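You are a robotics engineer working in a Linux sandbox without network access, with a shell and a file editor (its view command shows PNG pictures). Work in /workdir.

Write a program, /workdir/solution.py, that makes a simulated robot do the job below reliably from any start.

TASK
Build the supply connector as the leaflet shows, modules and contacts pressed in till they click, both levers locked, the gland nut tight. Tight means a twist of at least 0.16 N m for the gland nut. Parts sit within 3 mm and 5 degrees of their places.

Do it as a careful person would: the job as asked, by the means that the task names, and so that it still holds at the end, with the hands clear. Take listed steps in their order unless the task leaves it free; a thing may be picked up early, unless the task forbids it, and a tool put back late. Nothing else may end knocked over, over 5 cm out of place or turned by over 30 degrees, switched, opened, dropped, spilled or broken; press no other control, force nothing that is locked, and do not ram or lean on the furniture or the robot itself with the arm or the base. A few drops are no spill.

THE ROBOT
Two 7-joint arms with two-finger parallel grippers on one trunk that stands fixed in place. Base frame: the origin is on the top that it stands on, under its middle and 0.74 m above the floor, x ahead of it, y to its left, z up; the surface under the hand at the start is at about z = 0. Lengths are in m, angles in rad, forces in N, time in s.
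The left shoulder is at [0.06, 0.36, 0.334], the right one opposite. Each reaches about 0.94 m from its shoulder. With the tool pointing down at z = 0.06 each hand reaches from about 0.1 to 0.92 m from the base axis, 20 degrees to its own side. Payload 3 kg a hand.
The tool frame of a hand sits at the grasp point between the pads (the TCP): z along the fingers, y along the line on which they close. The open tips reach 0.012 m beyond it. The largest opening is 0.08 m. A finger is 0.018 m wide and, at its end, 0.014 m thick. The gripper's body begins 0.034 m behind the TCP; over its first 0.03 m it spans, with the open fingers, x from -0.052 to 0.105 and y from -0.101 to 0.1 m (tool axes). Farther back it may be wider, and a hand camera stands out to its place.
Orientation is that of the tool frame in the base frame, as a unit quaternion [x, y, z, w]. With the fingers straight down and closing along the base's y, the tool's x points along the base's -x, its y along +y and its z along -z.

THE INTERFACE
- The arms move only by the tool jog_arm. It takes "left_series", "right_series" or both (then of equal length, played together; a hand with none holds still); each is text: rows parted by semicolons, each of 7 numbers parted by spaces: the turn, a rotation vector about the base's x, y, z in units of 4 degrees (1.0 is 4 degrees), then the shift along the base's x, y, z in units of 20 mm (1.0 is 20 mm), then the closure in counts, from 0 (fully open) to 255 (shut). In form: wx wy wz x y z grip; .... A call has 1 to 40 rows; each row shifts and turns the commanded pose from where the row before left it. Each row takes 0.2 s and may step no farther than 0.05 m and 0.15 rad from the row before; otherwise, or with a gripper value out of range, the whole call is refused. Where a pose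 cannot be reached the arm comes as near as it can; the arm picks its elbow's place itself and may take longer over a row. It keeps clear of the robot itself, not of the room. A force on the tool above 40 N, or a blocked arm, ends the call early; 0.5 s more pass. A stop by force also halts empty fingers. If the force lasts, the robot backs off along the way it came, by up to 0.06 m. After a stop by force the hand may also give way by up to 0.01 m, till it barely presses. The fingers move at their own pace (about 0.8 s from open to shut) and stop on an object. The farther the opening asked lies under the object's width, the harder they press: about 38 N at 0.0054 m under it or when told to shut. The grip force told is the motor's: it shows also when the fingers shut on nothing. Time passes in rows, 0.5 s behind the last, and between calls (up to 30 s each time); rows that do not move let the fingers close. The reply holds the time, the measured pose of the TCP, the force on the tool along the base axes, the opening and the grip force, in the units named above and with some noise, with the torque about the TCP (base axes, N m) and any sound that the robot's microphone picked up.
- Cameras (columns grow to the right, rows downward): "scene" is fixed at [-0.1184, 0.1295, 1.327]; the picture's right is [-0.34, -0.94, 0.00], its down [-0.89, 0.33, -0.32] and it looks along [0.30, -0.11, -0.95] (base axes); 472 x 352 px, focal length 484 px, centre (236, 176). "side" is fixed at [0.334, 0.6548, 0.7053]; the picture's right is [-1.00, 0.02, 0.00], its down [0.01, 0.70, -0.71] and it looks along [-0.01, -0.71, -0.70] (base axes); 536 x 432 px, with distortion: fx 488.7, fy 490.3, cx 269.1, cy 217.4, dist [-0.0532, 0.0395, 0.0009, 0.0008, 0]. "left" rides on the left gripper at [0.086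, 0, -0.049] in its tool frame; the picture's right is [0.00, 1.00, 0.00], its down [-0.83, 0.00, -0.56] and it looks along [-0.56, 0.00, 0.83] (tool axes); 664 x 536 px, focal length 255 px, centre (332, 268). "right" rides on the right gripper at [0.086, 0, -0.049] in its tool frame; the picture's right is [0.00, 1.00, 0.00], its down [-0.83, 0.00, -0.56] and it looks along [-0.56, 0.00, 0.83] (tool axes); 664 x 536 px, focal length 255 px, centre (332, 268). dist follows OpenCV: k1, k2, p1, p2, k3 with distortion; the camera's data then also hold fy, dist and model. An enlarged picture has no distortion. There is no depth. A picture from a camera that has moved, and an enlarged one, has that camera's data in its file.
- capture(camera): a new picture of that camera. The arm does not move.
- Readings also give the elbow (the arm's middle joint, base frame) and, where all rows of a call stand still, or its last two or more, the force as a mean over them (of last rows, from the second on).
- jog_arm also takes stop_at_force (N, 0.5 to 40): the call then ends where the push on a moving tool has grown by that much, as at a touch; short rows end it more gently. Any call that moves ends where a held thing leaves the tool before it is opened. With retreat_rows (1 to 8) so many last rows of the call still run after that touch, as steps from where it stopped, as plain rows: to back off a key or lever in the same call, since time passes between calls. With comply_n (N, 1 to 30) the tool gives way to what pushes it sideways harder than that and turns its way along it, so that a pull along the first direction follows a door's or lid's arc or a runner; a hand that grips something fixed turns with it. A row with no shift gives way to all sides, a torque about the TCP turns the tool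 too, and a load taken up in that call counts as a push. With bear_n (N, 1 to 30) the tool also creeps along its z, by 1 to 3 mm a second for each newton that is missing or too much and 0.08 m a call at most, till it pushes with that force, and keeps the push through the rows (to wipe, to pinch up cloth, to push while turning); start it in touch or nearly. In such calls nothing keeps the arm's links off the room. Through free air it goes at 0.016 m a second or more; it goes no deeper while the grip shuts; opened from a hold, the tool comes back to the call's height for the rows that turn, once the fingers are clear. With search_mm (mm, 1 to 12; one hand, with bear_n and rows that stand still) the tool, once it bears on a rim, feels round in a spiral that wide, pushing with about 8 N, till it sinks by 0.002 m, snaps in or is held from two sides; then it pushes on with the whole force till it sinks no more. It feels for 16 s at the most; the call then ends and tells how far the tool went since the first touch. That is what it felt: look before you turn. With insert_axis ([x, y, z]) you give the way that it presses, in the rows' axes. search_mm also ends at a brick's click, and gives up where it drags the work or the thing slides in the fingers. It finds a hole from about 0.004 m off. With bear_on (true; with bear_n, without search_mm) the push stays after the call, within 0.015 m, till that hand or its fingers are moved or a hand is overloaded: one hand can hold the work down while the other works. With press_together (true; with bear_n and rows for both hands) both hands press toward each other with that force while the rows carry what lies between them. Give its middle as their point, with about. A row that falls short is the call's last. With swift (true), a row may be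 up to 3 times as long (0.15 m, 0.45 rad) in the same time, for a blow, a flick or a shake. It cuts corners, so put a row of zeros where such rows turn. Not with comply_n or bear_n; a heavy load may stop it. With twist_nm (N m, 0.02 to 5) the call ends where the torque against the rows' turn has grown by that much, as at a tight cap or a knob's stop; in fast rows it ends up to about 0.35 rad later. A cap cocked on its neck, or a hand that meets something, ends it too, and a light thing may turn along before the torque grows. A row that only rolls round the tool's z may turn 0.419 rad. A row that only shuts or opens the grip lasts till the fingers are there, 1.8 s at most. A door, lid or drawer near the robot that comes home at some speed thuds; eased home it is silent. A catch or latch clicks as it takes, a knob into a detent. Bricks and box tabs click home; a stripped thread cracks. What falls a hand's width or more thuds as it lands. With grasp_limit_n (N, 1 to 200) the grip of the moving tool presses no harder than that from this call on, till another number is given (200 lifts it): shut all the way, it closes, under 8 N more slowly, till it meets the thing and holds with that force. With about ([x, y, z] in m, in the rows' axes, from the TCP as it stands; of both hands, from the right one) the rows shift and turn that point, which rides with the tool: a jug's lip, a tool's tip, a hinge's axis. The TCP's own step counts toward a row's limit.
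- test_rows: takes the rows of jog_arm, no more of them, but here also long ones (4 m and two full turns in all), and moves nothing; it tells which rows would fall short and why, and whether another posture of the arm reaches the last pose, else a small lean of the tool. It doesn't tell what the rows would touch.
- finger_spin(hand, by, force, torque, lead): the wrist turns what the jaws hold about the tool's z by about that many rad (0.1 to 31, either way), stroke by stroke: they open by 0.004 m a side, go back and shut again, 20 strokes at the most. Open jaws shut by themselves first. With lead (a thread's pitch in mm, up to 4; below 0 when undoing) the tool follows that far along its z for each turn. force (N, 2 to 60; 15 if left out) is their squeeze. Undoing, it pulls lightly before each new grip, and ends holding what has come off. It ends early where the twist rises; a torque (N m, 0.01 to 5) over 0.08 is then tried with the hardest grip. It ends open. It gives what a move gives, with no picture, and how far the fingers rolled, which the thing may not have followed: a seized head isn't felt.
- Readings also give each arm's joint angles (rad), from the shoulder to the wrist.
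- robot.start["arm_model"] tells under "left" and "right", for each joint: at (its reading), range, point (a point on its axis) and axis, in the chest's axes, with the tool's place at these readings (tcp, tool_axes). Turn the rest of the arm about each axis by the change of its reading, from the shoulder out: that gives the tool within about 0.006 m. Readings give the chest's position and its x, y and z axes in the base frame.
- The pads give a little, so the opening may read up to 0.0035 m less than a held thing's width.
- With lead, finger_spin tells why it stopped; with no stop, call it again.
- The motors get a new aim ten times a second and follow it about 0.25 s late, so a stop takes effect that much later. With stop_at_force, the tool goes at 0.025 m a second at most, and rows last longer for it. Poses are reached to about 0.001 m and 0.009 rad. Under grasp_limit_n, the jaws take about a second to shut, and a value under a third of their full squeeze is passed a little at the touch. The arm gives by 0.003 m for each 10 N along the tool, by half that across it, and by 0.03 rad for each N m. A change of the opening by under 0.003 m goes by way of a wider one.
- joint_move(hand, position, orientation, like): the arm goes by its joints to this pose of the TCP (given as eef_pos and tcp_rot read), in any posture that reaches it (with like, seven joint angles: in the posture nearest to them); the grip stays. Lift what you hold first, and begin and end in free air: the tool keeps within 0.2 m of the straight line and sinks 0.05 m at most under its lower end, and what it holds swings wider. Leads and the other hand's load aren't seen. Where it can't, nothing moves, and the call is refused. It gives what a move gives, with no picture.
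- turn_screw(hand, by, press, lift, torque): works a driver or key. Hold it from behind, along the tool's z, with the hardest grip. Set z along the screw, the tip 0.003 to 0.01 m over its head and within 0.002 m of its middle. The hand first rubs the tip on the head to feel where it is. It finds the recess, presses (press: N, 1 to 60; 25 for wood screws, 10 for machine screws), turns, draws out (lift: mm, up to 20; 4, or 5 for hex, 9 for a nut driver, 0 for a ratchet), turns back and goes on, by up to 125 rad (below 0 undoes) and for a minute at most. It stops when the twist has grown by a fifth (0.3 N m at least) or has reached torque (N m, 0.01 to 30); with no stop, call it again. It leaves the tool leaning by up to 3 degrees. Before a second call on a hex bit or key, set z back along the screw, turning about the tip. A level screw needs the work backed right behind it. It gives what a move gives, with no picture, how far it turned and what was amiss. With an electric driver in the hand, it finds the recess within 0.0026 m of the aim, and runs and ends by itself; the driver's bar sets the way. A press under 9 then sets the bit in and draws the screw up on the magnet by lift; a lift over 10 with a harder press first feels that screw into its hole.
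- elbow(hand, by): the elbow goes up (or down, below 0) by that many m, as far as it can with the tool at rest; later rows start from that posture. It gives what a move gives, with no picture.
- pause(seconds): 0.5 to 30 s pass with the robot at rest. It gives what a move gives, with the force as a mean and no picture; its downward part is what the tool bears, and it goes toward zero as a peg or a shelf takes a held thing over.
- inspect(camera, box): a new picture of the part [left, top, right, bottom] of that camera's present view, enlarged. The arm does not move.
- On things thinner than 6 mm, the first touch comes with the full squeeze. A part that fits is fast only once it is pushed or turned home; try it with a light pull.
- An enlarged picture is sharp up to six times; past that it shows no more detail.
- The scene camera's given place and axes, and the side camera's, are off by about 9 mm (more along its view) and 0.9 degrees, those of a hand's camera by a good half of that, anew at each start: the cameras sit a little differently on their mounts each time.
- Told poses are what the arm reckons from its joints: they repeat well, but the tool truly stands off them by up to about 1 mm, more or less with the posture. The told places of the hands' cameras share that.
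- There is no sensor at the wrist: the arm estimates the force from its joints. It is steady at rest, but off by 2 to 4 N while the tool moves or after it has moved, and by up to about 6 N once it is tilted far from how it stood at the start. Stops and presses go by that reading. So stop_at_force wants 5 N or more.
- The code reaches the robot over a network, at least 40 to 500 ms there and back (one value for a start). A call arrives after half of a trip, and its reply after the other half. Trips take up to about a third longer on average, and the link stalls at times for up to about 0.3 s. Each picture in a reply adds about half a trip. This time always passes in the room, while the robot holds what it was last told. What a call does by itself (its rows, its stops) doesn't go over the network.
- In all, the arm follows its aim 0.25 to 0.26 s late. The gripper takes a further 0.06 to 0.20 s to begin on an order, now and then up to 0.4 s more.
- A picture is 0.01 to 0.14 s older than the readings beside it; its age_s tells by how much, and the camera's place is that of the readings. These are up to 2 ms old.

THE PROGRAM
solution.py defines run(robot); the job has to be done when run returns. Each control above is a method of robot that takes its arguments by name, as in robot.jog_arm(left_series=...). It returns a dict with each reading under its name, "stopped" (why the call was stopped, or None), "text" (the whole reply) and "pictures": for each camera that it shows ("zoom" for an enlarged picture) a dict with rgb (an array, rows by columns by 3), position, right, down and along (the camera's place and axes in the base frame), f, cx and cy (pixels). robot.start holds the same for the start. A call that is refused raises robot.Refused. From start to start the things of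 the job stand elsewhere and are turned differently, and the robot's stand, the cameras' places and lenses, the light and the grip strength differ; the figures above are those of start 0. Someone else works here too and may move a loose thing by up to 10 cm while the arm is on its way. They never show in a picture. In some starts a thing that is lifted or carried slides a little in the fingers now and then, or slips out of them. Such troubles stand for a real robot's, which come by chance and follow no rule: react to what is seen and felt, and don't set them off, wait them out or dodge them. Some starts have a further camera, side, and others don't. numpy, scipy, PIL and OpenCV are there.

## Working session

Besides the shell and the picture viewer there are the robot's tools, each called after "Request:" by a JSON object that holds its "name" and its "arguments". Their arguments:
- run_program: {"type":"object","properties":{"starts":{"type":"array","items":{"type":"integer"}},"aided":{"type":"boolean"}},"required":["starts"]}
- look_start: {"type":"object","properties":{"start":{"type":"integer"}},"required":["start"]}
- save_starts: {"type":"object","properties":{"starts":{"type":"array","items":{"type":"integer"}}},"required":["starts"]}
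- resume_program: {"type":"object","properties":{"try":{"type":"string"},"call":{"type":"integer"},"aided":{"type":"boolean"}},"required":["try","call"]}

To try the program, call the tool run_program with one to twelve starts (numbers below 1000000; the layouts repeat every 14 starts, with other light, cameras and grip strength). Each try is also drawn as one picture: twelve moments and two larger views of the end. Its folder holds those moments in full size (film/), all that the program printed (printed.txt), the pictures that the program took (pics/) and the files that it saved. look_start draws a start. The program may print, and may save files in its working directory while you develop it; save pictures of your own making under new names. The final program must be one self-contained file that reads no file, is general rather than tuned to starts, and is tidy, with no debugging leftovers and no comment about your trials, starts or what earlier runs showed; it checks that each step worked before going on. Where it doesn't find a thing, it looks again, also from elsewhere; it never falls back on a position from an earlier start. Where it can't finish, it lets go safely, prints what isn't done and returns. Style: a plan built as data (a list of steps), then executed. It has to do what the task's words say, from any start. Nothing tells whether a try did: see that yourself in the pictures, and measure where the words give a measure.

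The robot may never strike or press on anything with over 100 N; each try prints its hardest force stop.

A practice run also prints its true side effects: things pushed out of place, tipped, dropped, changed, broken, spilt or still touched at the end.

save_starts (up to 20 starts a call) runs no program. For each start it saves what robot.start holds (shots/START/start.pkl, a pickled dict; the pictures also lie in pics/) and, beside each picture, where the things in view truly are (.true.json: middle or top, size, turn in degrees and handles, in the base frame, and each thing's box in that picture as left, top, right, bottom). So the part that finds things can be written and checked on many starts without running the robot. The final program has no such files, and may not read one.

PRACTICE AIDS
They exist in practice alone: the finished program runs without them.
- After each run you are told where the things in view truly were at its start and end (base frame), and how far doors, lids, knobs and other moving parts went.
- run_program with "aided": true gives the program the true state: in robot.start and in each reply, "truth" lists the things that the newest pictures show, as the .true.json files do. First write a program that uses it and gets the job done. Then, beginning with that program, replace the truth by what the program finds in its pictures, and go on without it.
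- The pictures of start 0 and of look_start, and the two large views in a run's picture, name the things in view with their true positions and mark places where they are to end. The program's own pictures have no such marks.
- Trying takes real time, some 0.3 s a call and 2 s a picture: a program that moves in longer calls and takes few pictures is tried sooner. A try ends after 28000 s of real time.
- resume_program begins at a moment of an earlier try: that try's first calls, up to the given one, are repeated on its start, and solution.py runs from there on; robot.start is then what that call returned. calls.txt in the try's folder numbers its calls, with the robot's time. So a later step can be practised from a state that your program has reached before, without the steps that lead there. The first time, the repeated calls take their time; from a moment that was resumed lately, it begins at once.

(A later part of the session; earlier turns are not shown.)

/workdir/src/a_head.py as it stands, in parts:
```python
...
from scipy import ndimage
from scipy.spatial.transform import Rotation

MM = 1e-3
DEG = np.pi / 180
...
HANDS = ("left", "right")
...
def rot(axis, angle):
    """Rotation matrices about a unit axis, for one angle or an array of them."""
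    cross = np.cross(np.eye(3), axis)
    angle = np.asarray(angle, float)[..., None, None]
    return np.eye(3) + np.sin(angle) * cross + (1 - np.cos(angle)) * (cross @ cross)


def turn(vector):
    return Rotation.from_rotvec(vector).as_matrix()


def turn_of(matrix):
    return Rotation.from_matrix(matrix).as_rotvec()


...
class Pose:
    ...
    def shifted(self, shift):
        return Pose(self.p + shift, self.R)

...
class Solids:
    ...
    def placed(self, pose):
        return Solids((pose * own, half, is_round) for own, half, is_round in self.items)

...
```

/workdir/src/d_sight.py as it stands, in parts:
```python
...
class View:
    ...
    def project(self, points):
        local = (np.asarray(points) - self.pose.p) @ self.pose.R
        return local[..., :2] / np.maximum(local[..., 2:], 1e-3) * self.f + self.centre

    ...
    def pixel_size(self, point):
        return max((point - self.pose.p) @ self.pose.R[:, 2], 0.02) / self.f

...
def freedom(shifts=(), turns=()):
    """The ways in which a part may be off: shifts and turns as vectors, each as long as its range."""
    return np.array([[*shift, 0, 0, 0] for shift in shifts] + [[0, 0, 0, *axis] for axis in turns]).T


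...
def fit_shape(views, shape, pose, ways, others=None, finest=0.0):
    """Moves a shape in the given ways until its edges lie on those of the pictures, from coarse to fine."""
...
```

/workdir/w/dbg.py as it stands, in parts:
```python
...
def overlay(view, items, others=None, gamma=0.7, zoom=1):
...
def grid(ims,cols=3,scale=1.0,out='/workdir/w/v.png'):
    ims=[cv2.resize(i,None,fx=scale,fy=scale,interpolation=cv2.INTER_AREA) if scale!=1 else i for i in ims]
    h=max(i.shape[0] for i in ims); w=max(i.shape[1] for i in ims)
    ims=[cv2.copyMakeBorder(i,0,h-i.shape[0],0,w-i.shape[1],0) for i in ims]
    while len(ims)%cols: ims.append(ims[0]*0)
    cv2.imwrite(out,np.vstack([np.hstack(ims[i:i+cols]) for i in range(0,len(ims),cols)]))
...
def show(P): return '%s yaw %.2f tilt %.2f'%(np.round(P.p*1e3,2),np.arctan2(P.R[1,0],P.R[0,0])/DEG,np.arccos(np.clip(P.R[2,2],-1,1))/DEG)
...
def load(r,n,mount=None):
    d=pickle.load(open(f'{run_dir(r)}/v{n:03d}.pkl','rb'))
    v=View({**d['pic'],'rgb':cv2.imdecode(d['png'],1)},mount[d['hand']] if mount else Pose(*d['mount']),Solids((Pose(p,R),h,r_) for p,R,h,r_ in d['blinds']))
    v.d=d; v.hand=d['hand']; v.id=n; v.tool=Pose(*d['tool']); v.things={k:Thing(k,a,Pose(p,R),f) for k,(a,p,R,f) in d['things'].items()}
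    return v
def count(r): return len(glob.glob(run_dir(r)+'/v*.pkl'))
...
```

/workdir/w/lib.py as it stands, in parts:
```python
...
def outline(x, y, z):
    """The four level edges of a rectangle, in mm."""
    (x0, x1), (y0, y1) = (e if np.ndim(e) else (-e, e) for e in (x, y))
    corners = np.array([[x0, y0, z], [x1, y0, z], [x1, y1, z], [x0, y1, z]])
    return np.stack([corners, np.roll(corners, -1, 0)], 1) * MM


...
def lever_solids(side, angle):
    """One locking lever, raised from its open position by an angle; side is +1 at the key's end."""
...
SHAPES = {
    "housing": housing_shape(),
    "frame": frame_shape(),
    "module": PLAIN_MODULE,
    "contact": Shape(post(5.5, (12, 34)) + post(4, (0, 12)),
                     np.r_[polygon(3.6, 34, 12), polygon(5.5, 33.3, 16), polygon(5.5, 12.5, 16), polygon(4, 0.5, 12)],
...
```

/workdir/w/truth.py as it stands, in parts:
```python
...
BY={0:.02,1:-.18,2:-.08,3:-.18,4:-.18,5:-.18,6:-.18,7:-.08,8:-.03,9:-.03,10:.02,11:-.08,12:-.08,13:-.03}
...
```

```bash
cd /workdir && cat w/build.sh w/dev.py w/tail.py w/dbg.py w/mock.py w/truth.py; sed -n 1,200p w/e2.py | tail -80
```

```text
#!/bin/bash
# build.sh            -> w/lib.py
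# build.sh final      -> solution.py without hooks
# build.sh dev [file] -> solution.py with hooks (and a driver)
cd /workdir; cat src/[a-y]_*.py > w/lib.py
if [ "$1" = final ]; then cp w/lib.py solution.py; fi
if [ "$1" = dev ]; then cat w/lib.py w/dev.py $2 w/tail.py > solution.py; fi


# ===== development hooks =====
import pickle, time, traceback, sys
np.set_printoptions(precision=4,suppress=True,linewidth=200)
def short(r): return ' | '.join(l for l in r['text'].split('\n') if not l.startswith(('left_','right_','chest','clock','left joints allow','right joints allow')))
def show(P): return '%s yaw %.2f tilt %.2f'%(np.round(P.p*1e3,2),np.arctan2(P.R[1,0],P.R[0,0])/DEG,np.arccos(np.clip(P.R[2,2],-1,1))/DEG)
DEV=dict(n=0,calls=0,log=open('calls.log','w'),tag='',truth={})
_ask=Cell.ask
def ask(self,control,**k):
    DEV['calls']+=1
    h=k.get('hand') or k.get('camera') or ('left' if 'left_series' in k else 'right')
    try: r=_ask(self,control,**k)
    except Exception as e:
        print(DEV['calls'],control,'EXC',e,file=DEV['log'],flush=True); raise
    o={a:(len(b.split(';')) if a.endswith('series') else b) for a,b in k.items() if a not in('position','orientation','like','hand','camera')}
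    if h in HANDS:
        print(DEV['calls'],'t=%.1f'%r['clock'],control,h,o,'p',np.round(self.tool(h).p*1e3,1),'F',r[h+'_contact_force'],'open %.1f'%(r[h+'_opening']*1e3),'g',r[h+'_grasp_force'],('q %s'%r[h+'_joint angles'] if control=='joint_move' else ''),'' if control in('inspect','capture') else short(r),file=DEV['log'],flush=True)
    if r.get('truth'): DEV['truth']=r['truth']
    return r
Cell.ask=ask
_look=Cell.look
def look(self,hand,box=None):
    v=_look(self,hand,box); DEV['n']+=1; v.id=DEV['n']
    pic=self.now['pictures'][hand if box is None else 'zoom']
    pickle.dump(dict(png=cv2.imencode('.png',v.rgb)[1],pic={a:b for a,b in pic.items() if a!='rgb'},hand=hand,mount=(self.mounts[hand].p,self.mounts[hand].R),
        blinds=[(p.p,p.R,h,r) for p,h,r in v.blinds.items],tool=(self.tool(hand).p,self.tool(hand).R),opening=self.opening(hand),call=DEV['calls'],truth=self.now.get('truth'),
        things={n:(t.kind,t.pose.p,t.pose.R,t.fitted) for n,t in self.things.items()},levers=dict(self.lever_angles),
        load=self.loads[hand] and (self.loads[hand][0].name,self.loads[hand][1].p,self.loads[hand][1].R),caller=[f.name for f in traceback.extract_stack()[-5:-1]]),open('v%03d.pkl'%DEV['n'],'wb'))
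    print('     view',DEV['n'],file=DEV['log'],flush=True)
    return v
Cell.look=look


_run=run
def run(robot):
    real=sys.stdout; sys.stdout=DEV['log']
    DEV['real']=real
    try: _run(robot); print('END',file=DEV['log'])
    except Exception as e:
        traceback.print_exc(file=DEV['log']); print('CRASH',repr(e)[:200],file=real)
    finally:
        DEV['log'].flush(); sys.stdout=real
import cv2, numpy as np, json, glob, pickle
from lib import *
def overlay(view, items, others=None, gamma=0.7, zoom=1):
    g=(255*(view.rgb[...,::-1]/255.)**gamma).astype(np.uint8)
    g=cv2.resize(g,None,fx=zoom,fy=zoom,interpolation=cv2.INTER_CUBIC) if zoom!=1 else g.copy()
    for shape,pose in items:
        m=Marks(view,shape,pose,others or Solids(),0)
        sup=Match([m],[np.eye(6)]).support(np.zeros(6)) if len(m.weight) else []
        for p,a,s in zip(m.pixels,m.across,sup):
            t=a[::-1]*[1,-1]*2; p=(p+.5)*zoom-.5
            cv2.line(g,tuple(np.round((p-t)*16).astype(int)),tuple(np.round((p+t)*16).astype(int)),(0,int(255*min(1,s*1.5)),int(255*min(1,2*(1-s)))),1,cv2.LINE_AA,4)
    return g
def grid(ims,cols=3,scale=1.0,out='/workdir/w/v.png'):
    ims=[cv2.resize(i,None,fx=scale,fy=scale,interpolation=cv2.INTER_AREA) if scale!=1 else i for i in ims]
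    h=max(i.shape[0] for i in ims); w=max(i.shape[1] for i in ims)
    ims=[cv2.copyMakeBorder(i,0,h-i.shape[0],0,w-i.shape[1],0) for i in ims]
    while len(ims)%cols: ims.append(ims[0]*0)
    cv2.imwrite(out,np.vstack([np.hstack(ims[i:i+cols]) for i in range(0,len(ims),cols)]))
def label(im,t,at=(4,14)):
    cv2.putText(im,t,at,0,.5,(0,0,0),3); cv2.putText(im,t,at,0,.5,(0,255,255),1); return im
def old(n):
    import meas
    c=meas.L(n); R=c['R']
    return View(dict(position=c['t'],right=R[:,0],down=R[:,1],along=R[:,2],f=c['f'],cx=c['cx'],cy=c['cy'],rgb=c['rgb']))
def show(P): return '%s yaw %.2f tilt %.2f'%(np.round(P.p*1e3,2),np.arctan2(P.R[1,0],P.R[0,0])/DEG,np.arccos(np.clip(P.R[2,2],-1,1))/DEG)
def run_dir(r): return sorted(glob.glob(f'/workdir/runs/{r}*'))[-1] if not str(r).startswith('/') else r
def load(r,n,mount=None):
    d=pickle.load(open(f'{run_dir(r)}/v{n:03d}.pkl','rb'))
    v=View({**d['pic'],'rgb':cv2.imdecode(d['png'],1)},mount[d['hand']] if mount else Pose(*d['mount']),Solids((Pose(p,R),h,r_) for p,R,h,r_ in d['blinds']))
    v.d=d; v.hand=d['hand']; v.id=n; v.tool=Pose(*d['tool']); v.things={k:Thing(k,a,Pose(p,R),f) for k,(a,p,R,f) in d['things'].items()}
    return v
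def count(r): return len(glob.glob(run_dir(r)+'/v*.pkl'))
np.set_printoptions(precision=4,suppress=True,linewidth=200)
import pickle, numpy as np
from lib import *
class Mock:
    class Refused(Exception): pass
    def __init__(s,k):
        s.start=pickle.load(open(f'/workdir/shots/{k}/start.pkl','rb')); s.r=dict(s.start); s.t=0
        s.q={h:np.array(s.r[h+'_joint angles']) for h in HANDS}; s.open={h:.08 for h in HANDS}
        import json,glob
        s.start['truth']=[t for f in glob.glob(f'/workdir/shots/{k}/pics/*.true.json') for t in json.load(open(f))['things']]
        s.cmd={h:Pose(*tool_frames(h,s.q[h])) for h in HANDS}
    def reply(s,**k):
        r=dict(clock=s.t,stopped=None,text='',pictures={})
        for h in HANDS:
            p,R=tool_frames(h,s.q[h]); r.update({h+'_eef_pos':p.tolist(),h+'_tcp_rot':Rotation.from_matrix(R).as_quat().tolist(),h+'_joint angles':s.q[h].round(3).tolist(),h+'_opening':s.open[h],h+'_grasp_force':0,h+'_contact_force':[0,0,0]})
        r.update(k); return r
    def joint_move(s,hand,position,orientation,like):
        s.t+=1.3+1.3*np.abs(s.q[hand]-like).max(); s.q[hand]=np.array(like); s.cmd[hand]=Pose(*tool_frames(hand,s.q[hand])); return s.reply()
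    def jog_arm(s,left_series=None,right_series=None,**k):
        h='left' if left_series else 'right'
        for row in (left_series or right_series).split(';'):
            v=np.array(row.split(),float); c=s.cmd[h]; assert np.linalg.norm(v[3:6])*.02<=.05 and np.linalg.norm(v[:3])*4*DEG<=.15
            s.cmd[h]=Pose(c.p+v[3:6]*.02,turn(v[:3]*4*DEG)@c.R); q,ok=follow(h,s.q[h][None],s.cmd[h]); s.q[h]=q[0]; s.open[h]=.08*(1-v[6]/255); s.t+=.2
            if joint_room(q[0])<0 or not ok[0]: return s.reply(text='hand out of reach')
        return s.reply()
    def pic(s,h,box=(0,0,664,536)):
        c=Pose(*tool_frames(h,s.q[h]))*CAMERA; z=664/(box[2]-box[0])
        return dict(rgb=np.zeros((536,664,3),np.uint8),position=c.p,right=c.R[:,0],down=c.R[:,1],along=c.R[:,2],f=254.9*z,cx=(332-box[0])*z,cy=(268-box[1])*z)
    def capture(s,camera): return dict(text='',pictures={camera:s.pic(camera)})
    def inspect(s,camera,box): return dict(text='',pictures={'zoom':s.pic(camera,box)})
import json,glob,os,numpy as np
from lib import *
def merged(k):
    d={}
    for f in sorted(glob.glob('/workdir/shots/*/pics/*.true.json')):
        if int(f.split('/')[3])%14!=k: continue
        for t in json.load(open(f))['things']:
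            n=t['name']
            if n=='power contact':
                n='power contact' if 'power contact' not in d or np.linalg.norm(np.array(d['power contact']['centre'])-t['centre'])<0.01 else 'power contact2'
            d.setdefault(n,t)
    return d
BY={0:.02,1:-.18,2:-.08,3:-.18,4:-.18,5:-.18,6:-.18,7:-.08,8:-.03,9:-.03,10:.02,11:-.08,12:-.08,13:-.03}
def topose(t):
    n=t['name']; c=np.array(t['centre']); y=t['yaw']*DEG
    if 'module' in n.split()[-1:]: 
        R=rot(Z,y+90*DEG)@rot(X,t['tilt']*DEG); return n.split()[0]+' module','module',Pose(c-R@[0,0,.018],R)
    kind={'module frame':'frame','red gasket':'gasket','connector hood':'hood','blue gland plug':'plug','gland nut':'nut','power contact':'contact','connector leaflet':'leaflet','contact rack':'rack','gasket rest':'rest','module tray':'tray'}[n]
    R=rot(Z,y+90*DEG)
    if kind=='nut': R=rot(Z,y)
    if kind=='contact': R=R@rot(X,t['tilt']*DEG); return kind,kind,Pose(c-R@[0,0,.017],R)
    p=np.array([c[0],c[1],t['foot_top_z'][0]])
    if kind=='frame': p-=R@[0,.004,0]
    if kind=='leaflet': p-=R@[.0965,0,0]
    return kind,kind,Pose(p,R)
def layout(k):
    out={'housing':('housing',Pose([0.255,BY[k],0]))}
    for n,t in merged(k).items():
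        if 'size' in t:
            a,kind,P=topose(t); out[a+('2' if n.endswith('2') else '')]=(kind,P)
    if 'rest' not in out: g=out['gasket'][1]; out['rest']=('rest',Pose([*g.p[:2],0],g.R))
    return out
TAB={('module frame', 0.367, 0.086): 0.02, ('red gasket', 0.216, -0.255): 0.02, ('connector hood', 0.449, -0.334): 0.02, ('blue gland plug', 0.35, -0.139): 0.02, ('beige signal module', 0.371, 0.259): 0.02, ('blue air module', 0.131, -0.084): 0.02, ('black power module', 0.263, 0.19): 0.02, ('green data module', 0.234, 0.285): 0.02, ('orange motor module', 0.039, 0.22): 0.02, ('white coax module', 0.446, 0.172): 0.02, ('power contact', 0.323, -0.054): 0.02, ('power contact', 0.062, -0.139): 0.02, ('gland nut', 0.349, -0.339): 0.02, ('connector leaflet', 0.624, 0.056): 0.02, ('contact rack', 0.37, -0.065): 0.02, ('module frame', 0.379, -0.127): -0.18, ('red gasket', 0.218, -0.478): -0.18, ('connector hood', 0.386, -0.585): -0.18, ('blue gland plug', 0.214, -0.61): -0.18, ('beige signal module', 0.385, 0.045): -0.18, ('blue air module', 0.391, 0.192): -0.18, ('black power module', 0.051, 0.169): -0.18, ('green data module', 0.114, -0.032): -0.18, ('orange motor module', 0.46, -0.124): -0.18, ('white coax module', 0.444, 0.019): -0.18, ('power contact', 0.157, -0.156): -0.18, ('power contact', 0.183, -0.356): -0.18, ('gland nut', 0.222, -0.71): -0.18, ('connector leaflet', 0.607, -0.157): -0.18, ('gasket rest', 0.218, -0.478): -0.18, ('contact rack', 0.37, -0.265): -0.18, ('module frame', 0.368, 0.004): -0.08, ('red gasket', 0.277, -0.366): -0.08, ('connector hood', 0.426, -0.464): -0.08, ('blue gland plug', 0.151, -0.23): -0.08, ('beige signal module', 0.07, -0.058): -0.08, ('blue air module', 0.042, 0.129): -0.08, ('black power module', 0.248, 0.132): -0.08, ('green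 data module', 0.334, 0.137): -0.08, ('orange motor module', 0.304, 0.342): -0.08, ('white coax module', 0.151, 0.235): -0.08, ('power contact', 0.433, 0.159): -0.08, ('power contact', 0.441, -0.105): -0.08, ('gland nut', 0.253, -0.55): -0.08, ('connector leaflet', 0.61, -0.064): -0.08, ('gasket rest', 0.277, -0.366): -0.08, ('contact rack', 0.37, -0.165): -0.08, ('module frame', 0.355, 0.114): -0.18, ('red gasket', 0.205, -0.441): -0.18, ('connector hood', 0.379, -0.441): -0.18, ('blue gland plug', 0.22, -0.604): -0.18, ('beige signal module', 0.127, -0.017): -0.18, ('blue air module', 0.35, -0.16): -0.18, ('black power module', 0.354, -0.002): -0.18, ('green data module', 0.411, 0.283): -0.18, ('orange motor module', 0.125, -0.151): -0.18, ('white coax module', 0.366, -0.094): -0.18, ('power contact', 0.418, -0.295): -0.18, ('power contact', 0.333, -0.628): -0.18, ('gland nut', 0.277, -0.718): -0.18, ('connector leaflet', 0.594, -0.268): -0.18, ('module frame', 0.369, -0.101): -0.18, ('red gasket', 0.172, -0.479): -0.18, ('connector hood', 0.334, -0.439): -0.18, ('blue gland plug', 0.458, -0.492): -0.18, ('beige signal module', 0.434, -0.099): -0.18, ('blue air module', 0.125, 0.072): -0.18, ('black power module', 0.246, 0.065): -0.18, ('green data module', 0.141, 0.277): -0.18, ('orange motor module', 0.061, -0.087): -0.18, ('white coax module', 0.374, 0.039): -0.18, ('power contact', 0.424, -0.285): -0.18, ('power contact', 0.142, -0.195): -0.18, ('gland nut', 0.342, -0.605): -0.18, ('connector leaflet', 0.599, -0.138): -0.18, ('module frame', 0.37, -0.092): -0.18, ('red gasket', 0.206, -0.45): -0.18, ('connector hood', 0.382, -0.453): -0.18, ('blue gland plug', 0.127, -0.634): -0.18, ('beige signal module', 0.339, 0.197): -0.18, ('blue air module', 0.147, -0.113): -0.18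, ('black power module', 0.23, 0.249): -0.18, ('green data module', 0.098, -0.078): -0.18, ('orange motor module', 0.294, 0.295): -0.18, ('white coax module', 0.425, 0.019): -0.18, ('power contact', 0.414, -0.233): -0.18, ('gland nut', 0.419, -0.576): -0.18, ('connector leaflet', 0.594, -0.093): -0.18, ('gasket rest', 0.206, -0.45): -0.18, ('module tray', 0.309, 0.122): -0.18, ('module frame', 0.417, -0.077): -0.18, ('red gasket', 0.161, -0.481): -0.18, ('connector hood', 0.246, -0.683): -0.18, ('blue gland plug', 0.471, -0.393): -0.18, ('beige signal module', 0.375, 0.076): -0.18, ('blue air module', 0.07, -0.049): -0.18, ('black power module', 0.435, 0.23): -0.18, ('green data module', 0.303, 0.222): -0.18, ('orange motor module', 0.056, 0.097): -0.18, ('white coax module', 0.374, 0.021): -0.18, ('power contact', 0.459, 0.047): -0.18, ('gland nut', 0.375, -0.527): -0.18, ('connector leaflet', 0.604, -0.099): -0.18, ('gasket rest', 0.161, -0.481): -0.18, ('power contact', 0.15, -0.226): -0.18, ('module frame', 0.426, 0.161): -0.08, ('red gasket', 0.327, -0.34): -0.08, ('connector hood', 0.178, -0.601): -0.08, ('blue gland plug', 0.433, -0.2): -0.08, ('beige signal module', 0.093, 0.097): -0.08, ('blue air module', 0.371, 0.185): -0.08, ('black power module', 0.486, 0.332): -0.08, ('green data module', 0.358, 0.361): -0.08, ('orange motor module', 0.132, 0.043): -0.08, ('white coax module', 0.132, -0.004): -0.08, ('power contact', 0.377, 0.048): -0.08, ('power contact', 0.312, -0.197): -0.08, ('gland nut', 0.009, -0.219): -0.08, ('connector leaflet', 0.6, 0.014): -0.08, ('gasket rest', 0.327, -0.34): -0.08, ('module tray', 0.265, 0.215): -0.08, ('module frame', 0.381, 0.079): -0.03, ('red gasket', 0.269, -0.274): -0.03, ('connector hood', 0.268, -0.537): -0.03, ('blue gland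 plug', 0.362, -0.306): -0.03, ('beige signal module', 0.241, 0.173): -0.03, ('blue air module', 0.171, 0.034): -0.03, ('black power module', 0.369, 0.26): -0.03, ('green data module', 0.196, 0.239): -0.03, ('orange motor module', 0.12, 0.061): -0.03, ('white coax module', 0.466, 0.335): -0.03, ('power contact', 0.03, -0.162): -0.03, ('power contact', 0.367, -0.212): -0.03, ('gland nut', 0.344, -0.386): -0.03, ('connector leaflet', 0.611, -0.131): -0.03, ('contact rack', 0.37, -0.115): -0.03, ('gasket rest', 0.269, -0.274): -0.03, ('module frame', 0.396, 0.035): -0.03, ('red gasket', 0.25, -0.309): -0.03, ('connector hood', 0.356, -0.267): -0.03, ('blue gland plug', 0.449, -0.421): -0.03, ('beige signal module', 0.279, 0.123): -0.03, ('blue air module', 0.13, -0.029): -0.03, ('black power module', 0.042, 0.188): -0.03, ('green data module', 0.397, 0.216): -0.03, ('orange motor module', 0.086, -0.048): -0.03, ('white coax module', 0.375, 0.275): -0.03, ('gland nut', 0.451, -0.316): -0.03, ('connector leaflet', 0.56, 0.039): -0.03, ('module tray', 0.265, 0.265): -0.03, ('module frame', 0.36, 0.066): 0.02, ('red gasket', 0.221, -0.24): 0.02, ('connector hood', 0.481, -0.399): 0.02, ('blue gland plug', 0.394, -0.281): 0.02, ('beige signal module', 0.286, 0.458): 0.02, ('blue air module', 0.041, 0.199): 0.02, ('black power module', 0.103, 0.146): 0.02, ('green data module', 0.249, 0.289): 0.02, ('orange motor module', 0.404, 0.201): 0.02, ('white coax module', 0.432, 0.283): 0.02, ('power contact', 0.426, 0.097): 0.02, ('power contact', 0.333, -0.244): 0.02, ('gland nut', 0.076, -0.235): 0.02, ('connector leaflet', 0.601, 0.001): 0.02, ('module tray', 0.284, 0.362): 0.02, ('module frame', 0.136, -0.045): -0.08, ('red gasket', 0.221, -0.352): -0.08, ('connector hood', 0.409, -0.365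): -0.08, ('blue gland plug', 0.303, -0.498): -0.08, ('beige signal module', 0.384, 0.171): -0.08, ('blue air module', 0.087, 0.149): -0.08, ('black power module', 0.147, 0.195): -0.08, ('green data module', 0.421, 0.297): -0.08, ('orange motor module', 0.438, -0.052): -0.08, ('white coax module', 0.211, 0.162): -0.08, ('power contact', 0.338, 0.051): -0.08, ('power contact', 0.42, -0.159): -0.08, ('gland nut', 0.431, -0.552): -0.08, ('connector leaflet', 0.589, -0.061): -0.08, ('module frame', 0.399, -0.016): -0.08, ('red gasket', 0.197, -0.343): -0.08, ('connector hood', 0.374, -0.474): -0.08, ('blue gland plug', 0.253, -0.586): -0.08, ('beige signal module', 0.456, 0.159): -0.08, ('blue air module', 0.284, 0.396): -0.08, ('black power module', 0.296, 0.175): -0.08, ('green data module', 0.427, 0.088): -0.08, ('orange motor module', 0.241, 0.208): -0.08, ('white coax module', 0.057, 0.163): -0.08, ('power contact', 0.163, -0.008): -0.08, ('power contact', 0.32, -0.22): -0.08, ('gland nut', 0.329, -0.346): -0.08, ('connector leaflet', 0.607, -0.102): -0.08, ('gasket rest', 0.197, -0.343): -0.08, ('module frame', 0.068, 0.154): -0.03, ('red gasket', 0.192, -0.285): -0.03, ('connector hood', 0.197, -0.497): -0.03, ('blue gland plug', 0.342, -0.303): -0.03, ('beige signal module', 0.113, 0.027): -0.03, ('blue air module', 0.387, 0.022): -0.03, ('black power module', 0.24, 0.456): -0.03, ('green data module', 0.346, 0.387): -0.03, ('orange motor module', 0.373, 0.113): -0.03, ('white coax module', 0.457, 0.096): -0.03, ('power contact', 0.374, -0.15): -0.03, ('power contact', 0.285, 0.107): -0.03, ('gland nut', 0.055, -0.122): -0.03, ('connector leaflet', 0.614, -0.106): -0.03, ('contact rack', 0.381, -0.115): -0.03}

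def run(robot):
    cell=Cell(robot)
    for h in HANDS:
        t=cell.tool(h); cell.jog(h,[Pose([*t.p[:2],max(t.p[2],0.36)],t.R)],0.2)
    hy=[TAB[k] for k in [(t['name'],*t['centre'][:2]) for t in robot.start['truth']] if k in TAB][0]
    cell.rest('left')
    p=np.array([.27,0,0]); cell.go_and_see('left',p,eyes_round(p,.45,(0,45,90),(10,20)),(0,20*DEG)); cell.look('left')
    H=Pose([.255,hy,0]); cell.things['housing']=Thing('housing','housing',H,True)
    corners=H(cuboid(62,137,(0,50)))
    for h in HANDS:
        sgn=1 if h=='left' else -1
        for yaw in (-70,0,70):
            p=H([0,0,.03]); cell.go_and_see(h,p,eyes_round(p,.21,np.arange(-20,21,20)+180+yaw,(20,30)),np.array([-15,0,15])*DEG+yaw*DEG); cell.look(h,corners)
        for y,bear in [(.14,180),(.14,0),(.42,0),(.42,180)]:
            p=H([0,sgn*y,0]); t=time.time()
            try: cell.go_and_see(h,p,eyes_round(p,.42,(bear-20,bear,bear+20),(15,23)),np.array([-20,0,20])*DEG)
            except Trouble as e: print('TROUBLE',h,y,e); continue
            lens=cell.lens(h)
            for cx in (-145,145):
                for cy in (-435,-145,145,435):
                    pts=H(np.array([[cx+a,cy+b,z] for a in np.linspace(-150,150,7) for b in np.linspace(-150,150,7) for z in (0,40)])*MM)
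                    ok=lens.holds(pts)&~lens.blinds.hide(pts,lens.pose.p)&(unit(lens.pose.p-pts)[:,2]>np.cos(52*DEG))
                    if ok.mean()>.5: print(h,y,bear,cx,cy,ok.mean().round(2)); cell.look(h,pts[ok])
```

View /workdir/start0/pics/000_side.png

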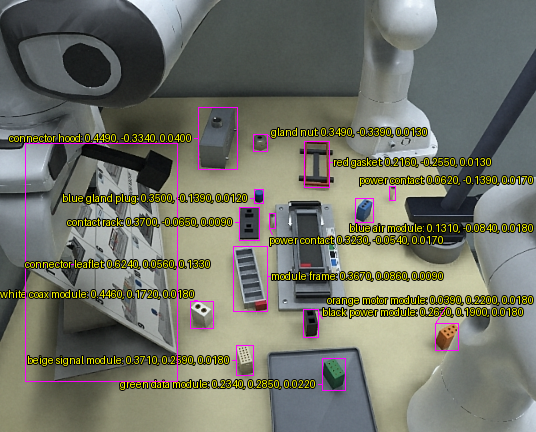

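```bash
cd /workdir && cat >> src/d_sight.py <<'EOF'


def any_way(reach, angle):
    return freedom(np.eye(3) * reach, np.eye(3) * angle)


def fit_mount(views, poses, points):
    """How a camera sits on its hand and where a level thing stands, from where it seems to be in some views."""
    seen = [view.project(pose(points)) for view, pose in zip(views, poses)]
    spread = np.r_[[5 * MM] * 3, [0.5 * DEG] * 3, 0.02, 0.02, 0.7 * MM, 0.1]

    def unpacked(values):
        shift, angles, place, yaw = np.split(values * spread, (3, 6, 9))
        heading = np.arctan2(*poses[0].R[1::-1, 0])
        return Pose(shift, turn(angles)), Pose(poses[0].p * [1, 1, 0] + place, rot(Z, heading + yaw[0]))

    def errors(values):
        mount, pose = unpacked(values)
        for view in views:
            view.pose = view.told * mount
        return np.concatenate([values] + [(view.project(pose(points)) - pixels).ravel()
                                          * view.pixel_size(pose.p) / (0.3 * MM) for view, pixels in zip(views, seen)])

    values = least_squares(errors, np.zeros(len(spread))).x
    return *unpacked(values), np.abs(errors(values)[len(spread):]).max() * 0.3 * MM
EOF
sed -i 's/^from scipy.spatial.transform import Rotation/from scipy.optimize import least_squares\nfrom scipy.spatial.transform import Rotation/' src/a_head.py
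w/build.sh; cat > w/t4.py <<'EOF'
from dbg import *
import truth,time,sys
H=SHAPES['housing']
out={}
for r in sorted(glob.glob('/workdir/runs/016_*')+glob.glob('/workdir/runs/017_*')):
    k=int(r.split('start')[1])%14
    vs=[load(r,n) for n in range(1,count(r)+1)]
    P=Pose([.255,truth.BY[k],0]); lev=(lever_solids(1,0)+lever_solids(-1,0)).placed(P)
    out[r]={}
    for h in HANDS:
        v3=[v for v in vs[1:] if v.hand==h][:3]
        t=time.time(); poses=[]; sh=[]
        for v in v3:
            f=fit_shape([v],H,P.shifted([.004,-.004,0]),freedom(np.eye(3)*.016,[Z*2.5*DEG]),lev,2*MM)
            f=fit_shape([v],H,f.pose,any_way(.003,1.5*DEG),lev)
            poses.append(f.pose); sh.append(f.share)
        pts=np.r_[outline(40,100,8)[:,0],outline(23,77,48)[:,0]]
        m,pose,err=fit_mount(v3,poses,pts)
        out[r][h]=(m.p,m.R)
        print(r[-7:],h,np.round(sh,2),'mount',np.round(m.p*1e3,1),np.round(turn_of(m.R)/DEG,2),'H',show(pose.shifted(-P.p)),'err %.2f'%(err*1e3),'%.1fs'%(time.time()-t))
pickle.dump(out,open('/workdir/w/mounts.pkl','wb'))
EOF
cd w && python t4.py
```

```text
start29 left [0.69 0.58 0.64] mount [ -1.2 -10.9  11.5] [-0.26 -0.54  0.72] H [-1.66 -1.4  -8.2 ] yaw -1.35 tilt 0.00 err 4.32 0.2s
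start29 right [0.68 0.74 0.73] mount [ 5.6 -2.7  9.7] [0.44 0.16 0.51] H [-0.37  0.64  0.18] yaw -0.18 tilt 0.00 err 0.55 0.2s
start28 left [0.68 0.67 0.62] mount [ -0.5   0.  -18.2] [ 0.48  0.64 -1.35] H [ 1.24 -0.44  3.77] yaw 1.55 tilt 0.00 err 3.88 0.2s
start28 right [0.67 0.67 0.55] mount [-1.9 -0.3 -4.6] [-0.25 -0.44 -0.46] H [ 0.27  0.36 -0.09] yaw 0.26 tilt 0.00 err 1.04 0.2s
start30 left [0.67 0.42 0.55] mount [-2.3 -9.8 15.4] [-0.46 -0.61  2.87] H [ -3.01   1.79 -15.29] yaw -2.38 tilt 0.00 err 8.09 0.2s
start30 right [0.74 0.75 0.53] mount [-6.3 -0.7 -6.3] [-0.5   1.21 -1.1 ] H [ 0.05 -0.5   0.97] yaw 1.16 tilt 0.00 err 4.19 0.2s
start31 left [0.68 0.79 0.5 ] mount [ 1.2 -3.3 -9.1] [ 0.6  -0.35 -0.13] H [ 0.67 -0.28  2.64] yaw 0.02 tilt 0.00 err 5.05 0.2s
start31 right [0.65 0.65 0.63] mount [ 0.3  1.8 12.2] [0.43 0.1  0.43] H [-0.57 -0.27 -0.58] yaw -0.06 tilt 0.00 err 0.31 0.2s
start32 left [0.67 0.72 0.65] mount [ 5.5 -1.4 -8.8] [ 0.02 -0.19  0.11] H [-0.47 -1.   -1.72] yaw 0.36 tilt 0.00 err 5.17 0.2s
start32 right [0.68 0.75 0.79] mount [ 1.4 -4.1 -8.1] [-0.1   0.05  0.53] H [-0.3  -0.21  0.61] yaw 0.18 tilt 0.00 err 0.42 0.2s
start33 left [0.56 0.67 0.57] mount [-2.6 -4.9 -6.3] [-0.86  1.71 -1.45] H [-7.04  4.33  0.05] yaw 1.87 tilt 0.00 err 8.17 0.2s
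start33 right [0.69 0.68 0.73] mount [3.7 1.7 6.6] [-0.1   0.36  0.08] H [-0.22  0.19 -0.13] yaw 0.15 tilt 0.00 err 0.27 0.2s
start34 left [0.68 0.66 0.69] mount [-2.2 -5.4 -8.8] [ 0.38 -0.25  0.23] H [-0.57  0.34 -0.39] yaw -0.52 tilt 0.00 err 0.32 0.2s
start34 right [0.67 0.7  0.72] mount [ 2.9  1.4 -5.5] [0.04 0.   0.13] H [-1.03  0.81  1.17] yaw 0.23 tilt 0.00 err 0.42 0.2s
start35 left [0.65 0.58 0.53] mount [-1.5 10.3 -0.2] [-0.15  0.53 -0.03] H [ 1.89 -0.57  1.82] yaw 0.42 tilt 0.00 err 3.70 0.2s
start35 right [0.73 0.69 0.56] mount [-1.  -0.6  1. ] [-0.39  0.7  -0.8 ] H [ 1.24 -0.18 -1.86] yaw 0.95 tilt 0.00 err 4.03 0.2s
start36 left [0.51 0.59 0.58] mount [ 1.4  7.8 -1.2] [-0.82  0.68 -1.28] H [ 0.58  1.72 -1.11] yaw 1.76 tilt 0.00 err 4.50 0.2s
start36 right [0.4  0.7  0.58] mount [-0.7  0.8 -3.3] [-0.9   1.11 -1.56] H [-2.59  1.79  5.12] yaw 2.44 tilt 0.00 err 5.72 0.2s
start37 left [0.48 0.71 0.57] mount [ 4.1 -2.7 -3.3] [-0.66 -0.91  0.51] H [-2.52 -3.15 -5.7 ] yaw -1.17 tilt 0.00 err 6.68 0.2s
start37 right [0.73 0.76 0.52] mount [-6.8 -2.2  0.6] [-0.5   1.19 -1.12] H [ 0.25 -0.4   1.34] yaw 1.21 tilt 0.00 err 4.21 0.2s
start38 left [0.72 0.76 0.72] mount [ 7.  -1.3 -6.2] [-0.11 -0.28 -0.12] H [-0.3   0.26 -0.02] yaw -0.01 tilt 0.00 err 0.32 0.2s
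start38 right [0.69 0.66 0.61] mount [ 1.6 -0.6 -1.1] [-0.09  0.19  0.08] H [ 0.34 -0.04  0.09] yaw -0.20 tilt 0.00 err 0.34 0.2s
start39 left [0.68 0.69 0.59] mount [3.1 0.6 0.1] [-0.25  0.3  -0.57] H [1.36 0.06 1.54] yaw 0.71 tilt 0.00 err 3.74 0.2s
start39 right [0.72 0.71 0.55] mount [-0.7  3.3 -3.2] [-0.93  1.11 -0.45] H [0.52 0.23 0.61] yaw 0.79 tilt 0.00 err 4.26 0.2s
start41 left [0.66 0.6  0.66] mount [ 0.2 -4.3 -6.3] [ 0.06  0.21 -0.57] H [ 0.66 -0.35 -0.82] yaw 0.40 tilt 0.00 err 1.60 0.2s
start41 right [0.75 0.76 0.62] mount [0.3 0.6 3.5] [-0.35  1.09 -0.61] H [0.36 0.39 1.43] yaw 1.13 tilt 0.00 err 4.45 0.2s
```

```bash
cd /workdir/w && cat > t5.py <<'EOF'
from dbg import *
import truth,time,sys
H=SHAPES['housing']; ims=[]
for r,h in [('017_start30','left'),('017_start36','right')]:
    k=int(r.split('start')[1])%14
    vs=[load(r,n) for n in range(1,count(r)+1)]
    P=Pose([.255,truth.BY[k],0]); lev=(lever_solids(1,0)+lever_solids(-1,0)).placed(P)
    for v in [v for v in vs[1:] if v.hand==h][:3]:
        f=fit_shape([v],H,P.shifted([.004,-.004,0]),freedom(np.eye(3)*.016,[Z*2.5*DEG]),lev,2*MM)
        f=fit_shape([v],H,f.pose,any_way(.003,1.5*DEG),lev)
        print(show(f.pose.shifted(-P.p)),f.share)
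        ims.append(overlay(v,[(H,f.pose)],lev))
grid(ims,3)
EOF
python t5.py
```

```text
[ 0.58  7.   -1.89] yaw 0.51 tilt 0.77 0.6672164559517729
[-8.49  1.7  10.49] yaw 0.55 tilt 0.76 0.41699990188958685
[-5.3  -0.51 -3.36] yaw 0.38 tilt 0.83 0.5507061159714756
[-7.05  2.12  6.66] yaw 0.57 tilt 1.66 0.39580289385148437
[-2.27  2.2   1.88] yaw 0.48 tilt 0.92 0.6990008335495052
[-2.23 -2.   -8.1 ] yaw 0.37 tilt 1.22 0.5789033104869946
```

View /workdir/w/v.png

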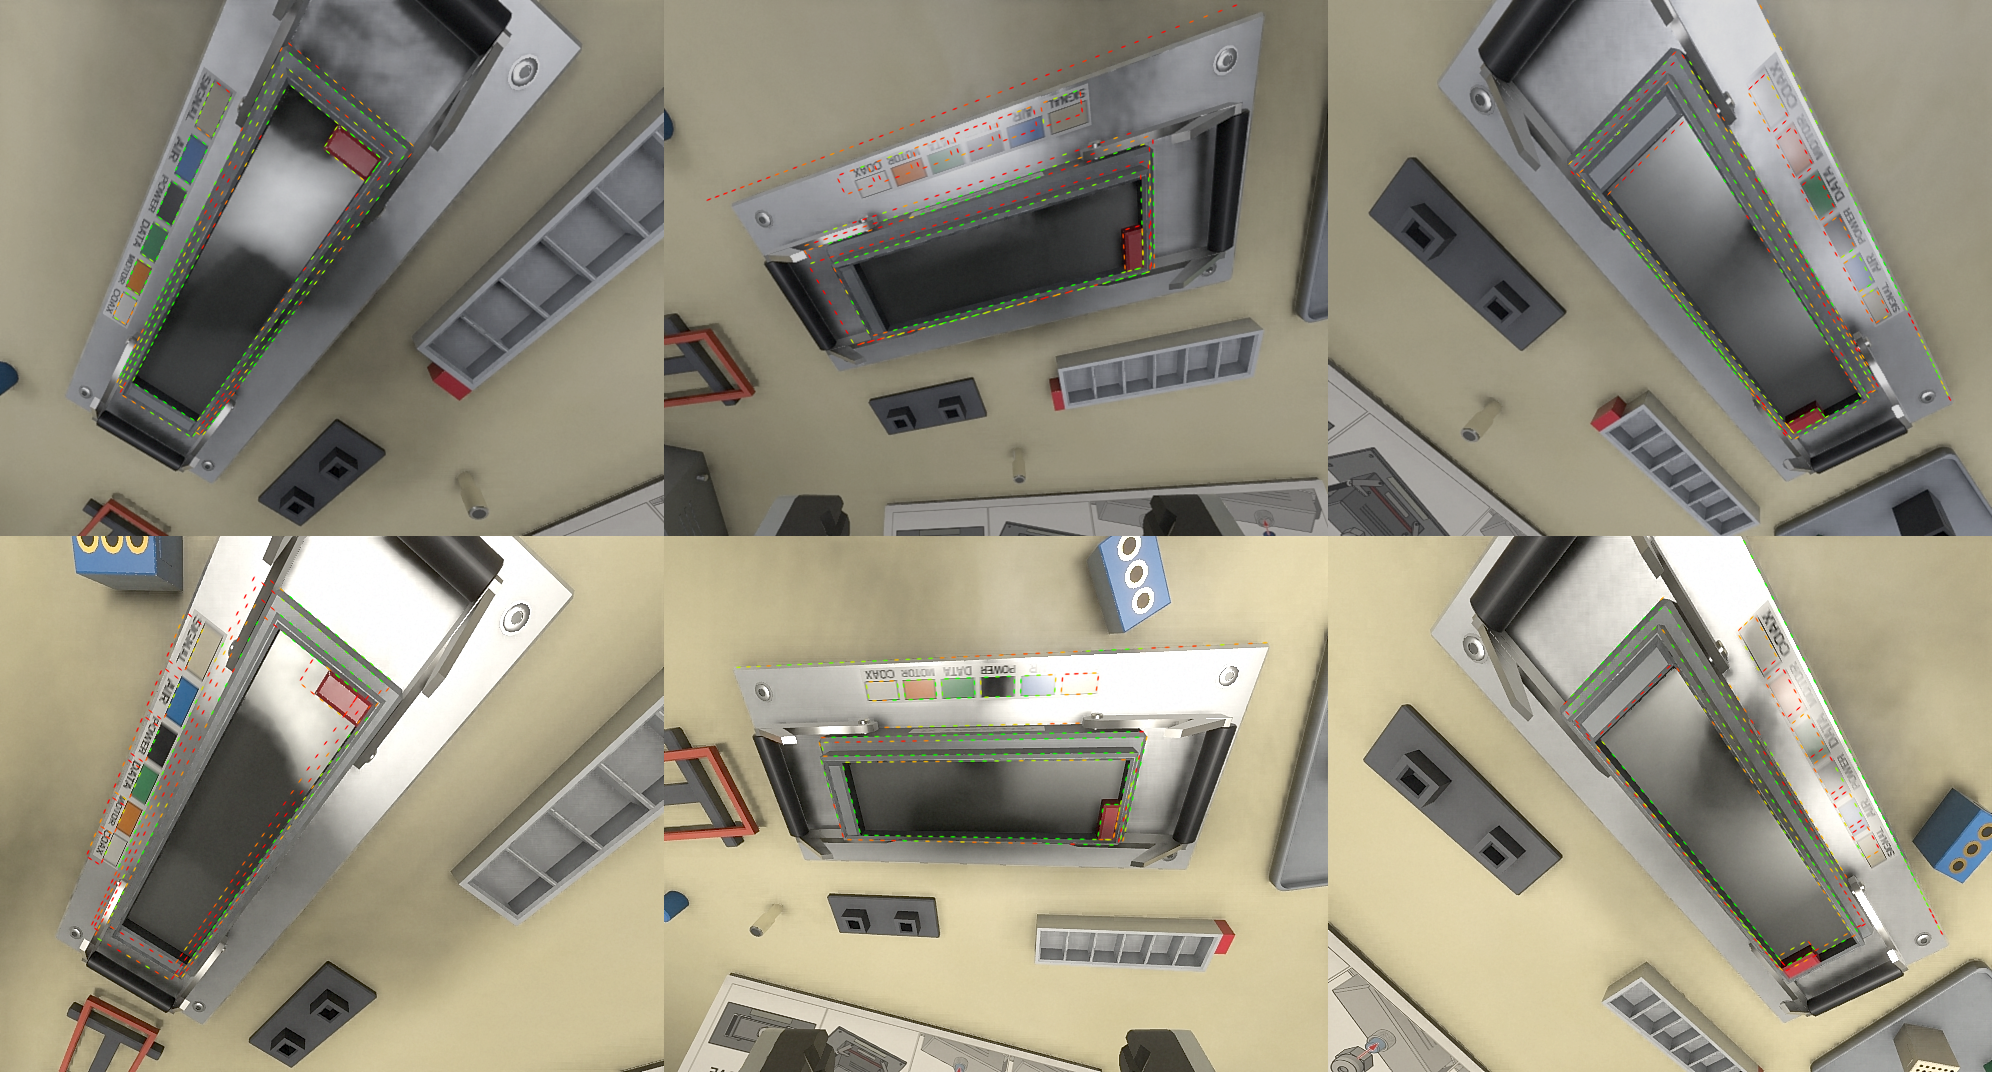

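```bash
cd /workdir/w && cat pfit.py t2.py; cat meas.py
```

```text
from dbg import *; import truth
def pfit(V,build,par,P,others,solids,fixed=(),reach=(1.5,1.0,0.6,0.5,0.4),verbose=True,vs=0.5*MM):
    par=dict(par); names=[k for k in par if k not in fixed]
    def shape(p):
        e,b=build(**p); return Shape(solids,e,b)
    S=shape(par); P=fit_shape(V,S,P,on_the_level(.005,4*DEG),others,finest=.002).pose
    Ps=[P]*len(V); nv=len(V); acc=np.zeros((nv,6)); 
    for rc in reach:
      for rep in range(2):
        S=shape(par); M=[Marks(v,S,p,others,rc*MM*3) for v,p in zip(V,Ps)]
        rows=[]
        for i,(m,v,p) in enumerate(zip(M,V,Ps)):
            J=np.zeros((len(m.weight),len(names)+3+6*nv)); eye=p.inv()(v.pose.p); l0=p(S.lines(eye))[m.line]
            sh=((m.points-l0[:,0])*(l0[:,1]-l0[:,0])).sum(1)/((l0[:,1]-l0[:,0])**2).sum(1)
            for j,k in enumerate(names):
                l1=p(shape({**par,k:par[k]+.01}).lines(eye))[m.line]; d=(l1[:,0]+(l1[:,1]-l1[:,0])*sh[:,None]-m.points)/.01
                J[:,j]=(m.slope[:,:3]*d).sum(1)*0.5
            J[:,len(names):len(names)+3]=m.slope@on_the_level(2*MM,1*DEG)
            J[:,len(names)+3+6*i:len(names)+9+6*i]=m.slope*([vs]*3+[.08*DEG]*3)
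            rows.append(J)
        m=Match(M,[np.eye(6)]*nv); m.slope=np.vstack(rows); x=np.zeros(m.slope.shape[1]); x0=np.r_[np.zeros(len(names)+3),-acc.ravel()]
        for blur in (2,1.5,1.2,1,.8):
            near=m.nearness(m.slope@x,blur)**2; aim=(near*m.offset).sum(1)/(near.sum(1)+1e-12); w=m.weight*near.sum(1)/(near.sum(1)+.05)/blur**2*.1
            N=m.slope.T@(m.slope*w[:,None])+np.eye(len(x)); x=np.linalg.solve(N,m.slope.T@(w*aim)+x0)
        for j,k in enumerate(names): par[k]+=x[j]*0.5
        d=x[len(names)+3:].reshape(nv,6); acc+=d
        Ps=[moved(p,S,on_the_level(2*MM,1*DEG)@x[len(names):len(names)+3]+dd*([vs]*3+[.08*DEG]*3)) for p,dd in zip(Ps,d)]
    sd=np.sqrt(np.diag(np.linalg.inv(N)))*.5; sup=m.support(x)
    if verbose: print(' '.join('%s=%.2f(%.2f)'%(k,par[k],sd[j]) for j,k in enumerate(names)),'| share %.2f'%(sup@m.weight/m.weight.sum()),'mean view shift',(acc[:,:3].mean(0)*vs*1e3).round(2),'sd',(acc[:,:3].std(0)*vs*1e3).round(2))
    return shape(par),Ps
L=truth.layout(0)
def data(name,pre):
    kind,P=L[name]; fs=sorted({f.split('/')[-1][:-5] for f in glob.glob(f'/workdir/runs/00[567]*/{pre}[0-9]*.json')})
    return [old(f) for f in fs],P,sum((SHAPES[k].solids.placed(p) for n,(k,p) in L.items() if n!=name),Solids()),SHAPES[kind].solids
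from pfit import *
ims=[]
def go(name,pre,build,par,show=(0,1),fixed=(),solids=None):
    V,P,o,s=data(name,pre); print(name,end=': '); S,Ps=pfit(V,build,par,P,o,solids or s,fixed)
    for i in show: ims.append(overlay(V[i],[(S,Ps[i])],o))
def mod(a,b,h,z0): return cuboid(a,b,(z0,h)),()
for c in ('beige','white','green'): go(c+' module',c,mod,dict(a=15,b=9,h=36,z0=0),(),('z0',))
def frame(a,b,h,ia,ib,pa,pb,pz,d,dz,p,k0,k1):
    e=[cuboid(a,b,(0,h)),outline(ia,ib,h),outline(pa,pb,pz),cuboid((-a,k0),(b,k1),(0,h))]
    for y in np.arange(-2,3)*p: e.append(outline(pa,(y-d,y+d),dz)[::2])
    return np.concatenate(e),()
go('frame','frame',frame,dict(a=19.2,b=64.8,h=18,ia=16.8,ib=62.3,pa=15.3,pb=60.8,pz=16.5,d=1,dz=17.2,p=20.6,k0=0,k1=72.8),(1,2,4,5))
def contact(r,t,c,z1,r2,z2,h): return np.r_[polygon(t,h,12),polygon(r,z1,16),polygon(c,h,16),polygon(r,z2,16),polygon(r2,0.5,12)],((r,13,33),(r2,1,12))
go('contact','contact',contact,dict(r=5.5,t=3.6,c=4.7,z1=33.3,r2=4,z2=12.5,h=34),(0,1))
def gasket(a,b,ia,ib,z0,z1,ca,cb,h): return np.r_[cuboid(a,b,(0,h)),outline(ia,ib,z0),outline(ia,ib,z1),outline(ca,cb,h)],()
go('gasket','gasket',gasket,dict(a=28.5,b=82,ia=23.2,ib=76.9,z0=1.2,z1=4.8,ca=24.4,cb=78.1,h=6),(0,2))
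def hood(a,b,z,ta,tb,h,r,ri,top): return np.r_[cuboid(a,b,(0,z)),outline(ta,tb,h),polygon(r,top),polygon(ri,top)],((r,67,79),)
go('hood','hood',hood,dict(a=27.6,b=81,z=64,ta=25.6,tb=79,h=66,r=13.6,ri=11,top=80),(0,1))
def plug(r,z0,z1,t,h): return np.r_[polygon(r,z0),polygon(r,z1),polygon(t,h)],((r,2,22),)
go('plug','plug',plug,dict(r=9.5,z0=1.2,z1=22.8,t=8.3,h=24),(0,))
def nut(R,hz,ri,h,r,z):
    lo,up=polygon(R,0,6,phase=30*DEG),polygon(R,hz,6,phase=30*DEG); return np.r_[lo,up,uprights(lo,up),polygon(ri,h,16),polygon(r,z)],((r,14,21),)
go('nut','nut',nut,dict(R=19.6,hz=13,ri=5.8,h=26,r=15.2,z=22),(0,))
grid(ims,4,.72)
import numpy as np, glob, pickle, cv2
from ba import load, corr
HE=pickle.load(open('/workdir/w/he0.pkl','rb'))
def L(n,run=None):
    f=sorted(glob.glob(f'/workdir/runs/{run or "00[567]"}_*/{n}.json'))[0]
    c=load(f); c['R'],c['t']=corr(c,HE[c['hand']]); c['t']=c['t']+[0,0,DZ[c['hand']]]; return c
DZ={'left':0.002,'right':0.002}
def ray(c,u,v):
    d=c['R']@[(u-c['cx'])/c['f'],(v-c['cy'])/c['f'],1]; return d/np.linalg.norm(d)
def tri(*obs):
    A=np.zeros((3,3)); b=np.zeros(3); S=[]
    for n,u,v in obs:
        c=L(n) if isinstance(n,str) else n; d=ray(c,u,v); P=np.eye(3)-np.outer(d,d); A+=P; b+=P@c['t']; S.append((P,c['t']))
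    x=np.linalg.solve(A,b); return x,max(np.linalg.norm(P@(x-t)) for P,t in S)
def hit(n,u,v,val,ax=2):
    c=L(n) if isinstance(n,str) else n; d=ray(c,u,v); return c['t']+d*(val-c['t'][ax])/d[ax]
def rect(c,O,U,V,ur,vr,s=0.0002,grid=10):
    O,U,V=map(np.array,(O,U,V))
    K=np.array([[c['f'],0,c['cx']-.5],[0,c['f'],c['cy']-.5],[0,0,1]])
    A=np.c_[U*s,V*s,O+U*ur[0]*1e-3+V*vr[0]*1e-3-c['t']]
    w,h=int((ur[1]-ur[0])*1e-3/s),int((vr[1]-vr[0])*1e-3/s)
    g=cv2.warpPerspective(np.ascontiguousarray(c['rgb'][...,::-1]),K@c['R'].T@A,(w,h),flags=cv2.WARP_INVERSE_MAP|cv2.INTER_CUBIC)
    g=(255*(g/255.)**0.7).astype(np.uint8)
    o=g.copy()
    for a in range(-300,300,grid):
        x=int(round((a-ur[0])*1e-3/s)); y=int(round((a-vr[0])*1e-3/s))
        cv2.line(o,(x,0),(x,h),(0,255,255)); cv2.line(o,(0,y),(w,y),(0,255,255))
    g=cv2.addWeighted(g,.75,o,.25,0)
    for a in range(-300,300,grid):
        x=int(round((a-ur[0])*1e-3/s)); y=int(round((a-vr[0])*1e-3/s))
        cv2.putText(g,str(a),(x+1,10),0,.35,(0,255,255)); cv2.putText(g,str(a),(0,y-1),0,.35,(0,255,255))
    return g
def grid(rows,out='/workdir/w/v.png'):
    R=[]
    for r in rows:
        h=max(i.shape[0] for i in r); R.append(np.hstack([cv2.copyMakeBorder(i,0,h-i.shape[0],0,2,0) for i in r]))
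    w=max(i.shape[1] for i in R); cv2.imwrite(out,np.vstack([cv2.copyMakeBorder(i,0,2,0,w-i.shape[1],0) for i in R]))
```

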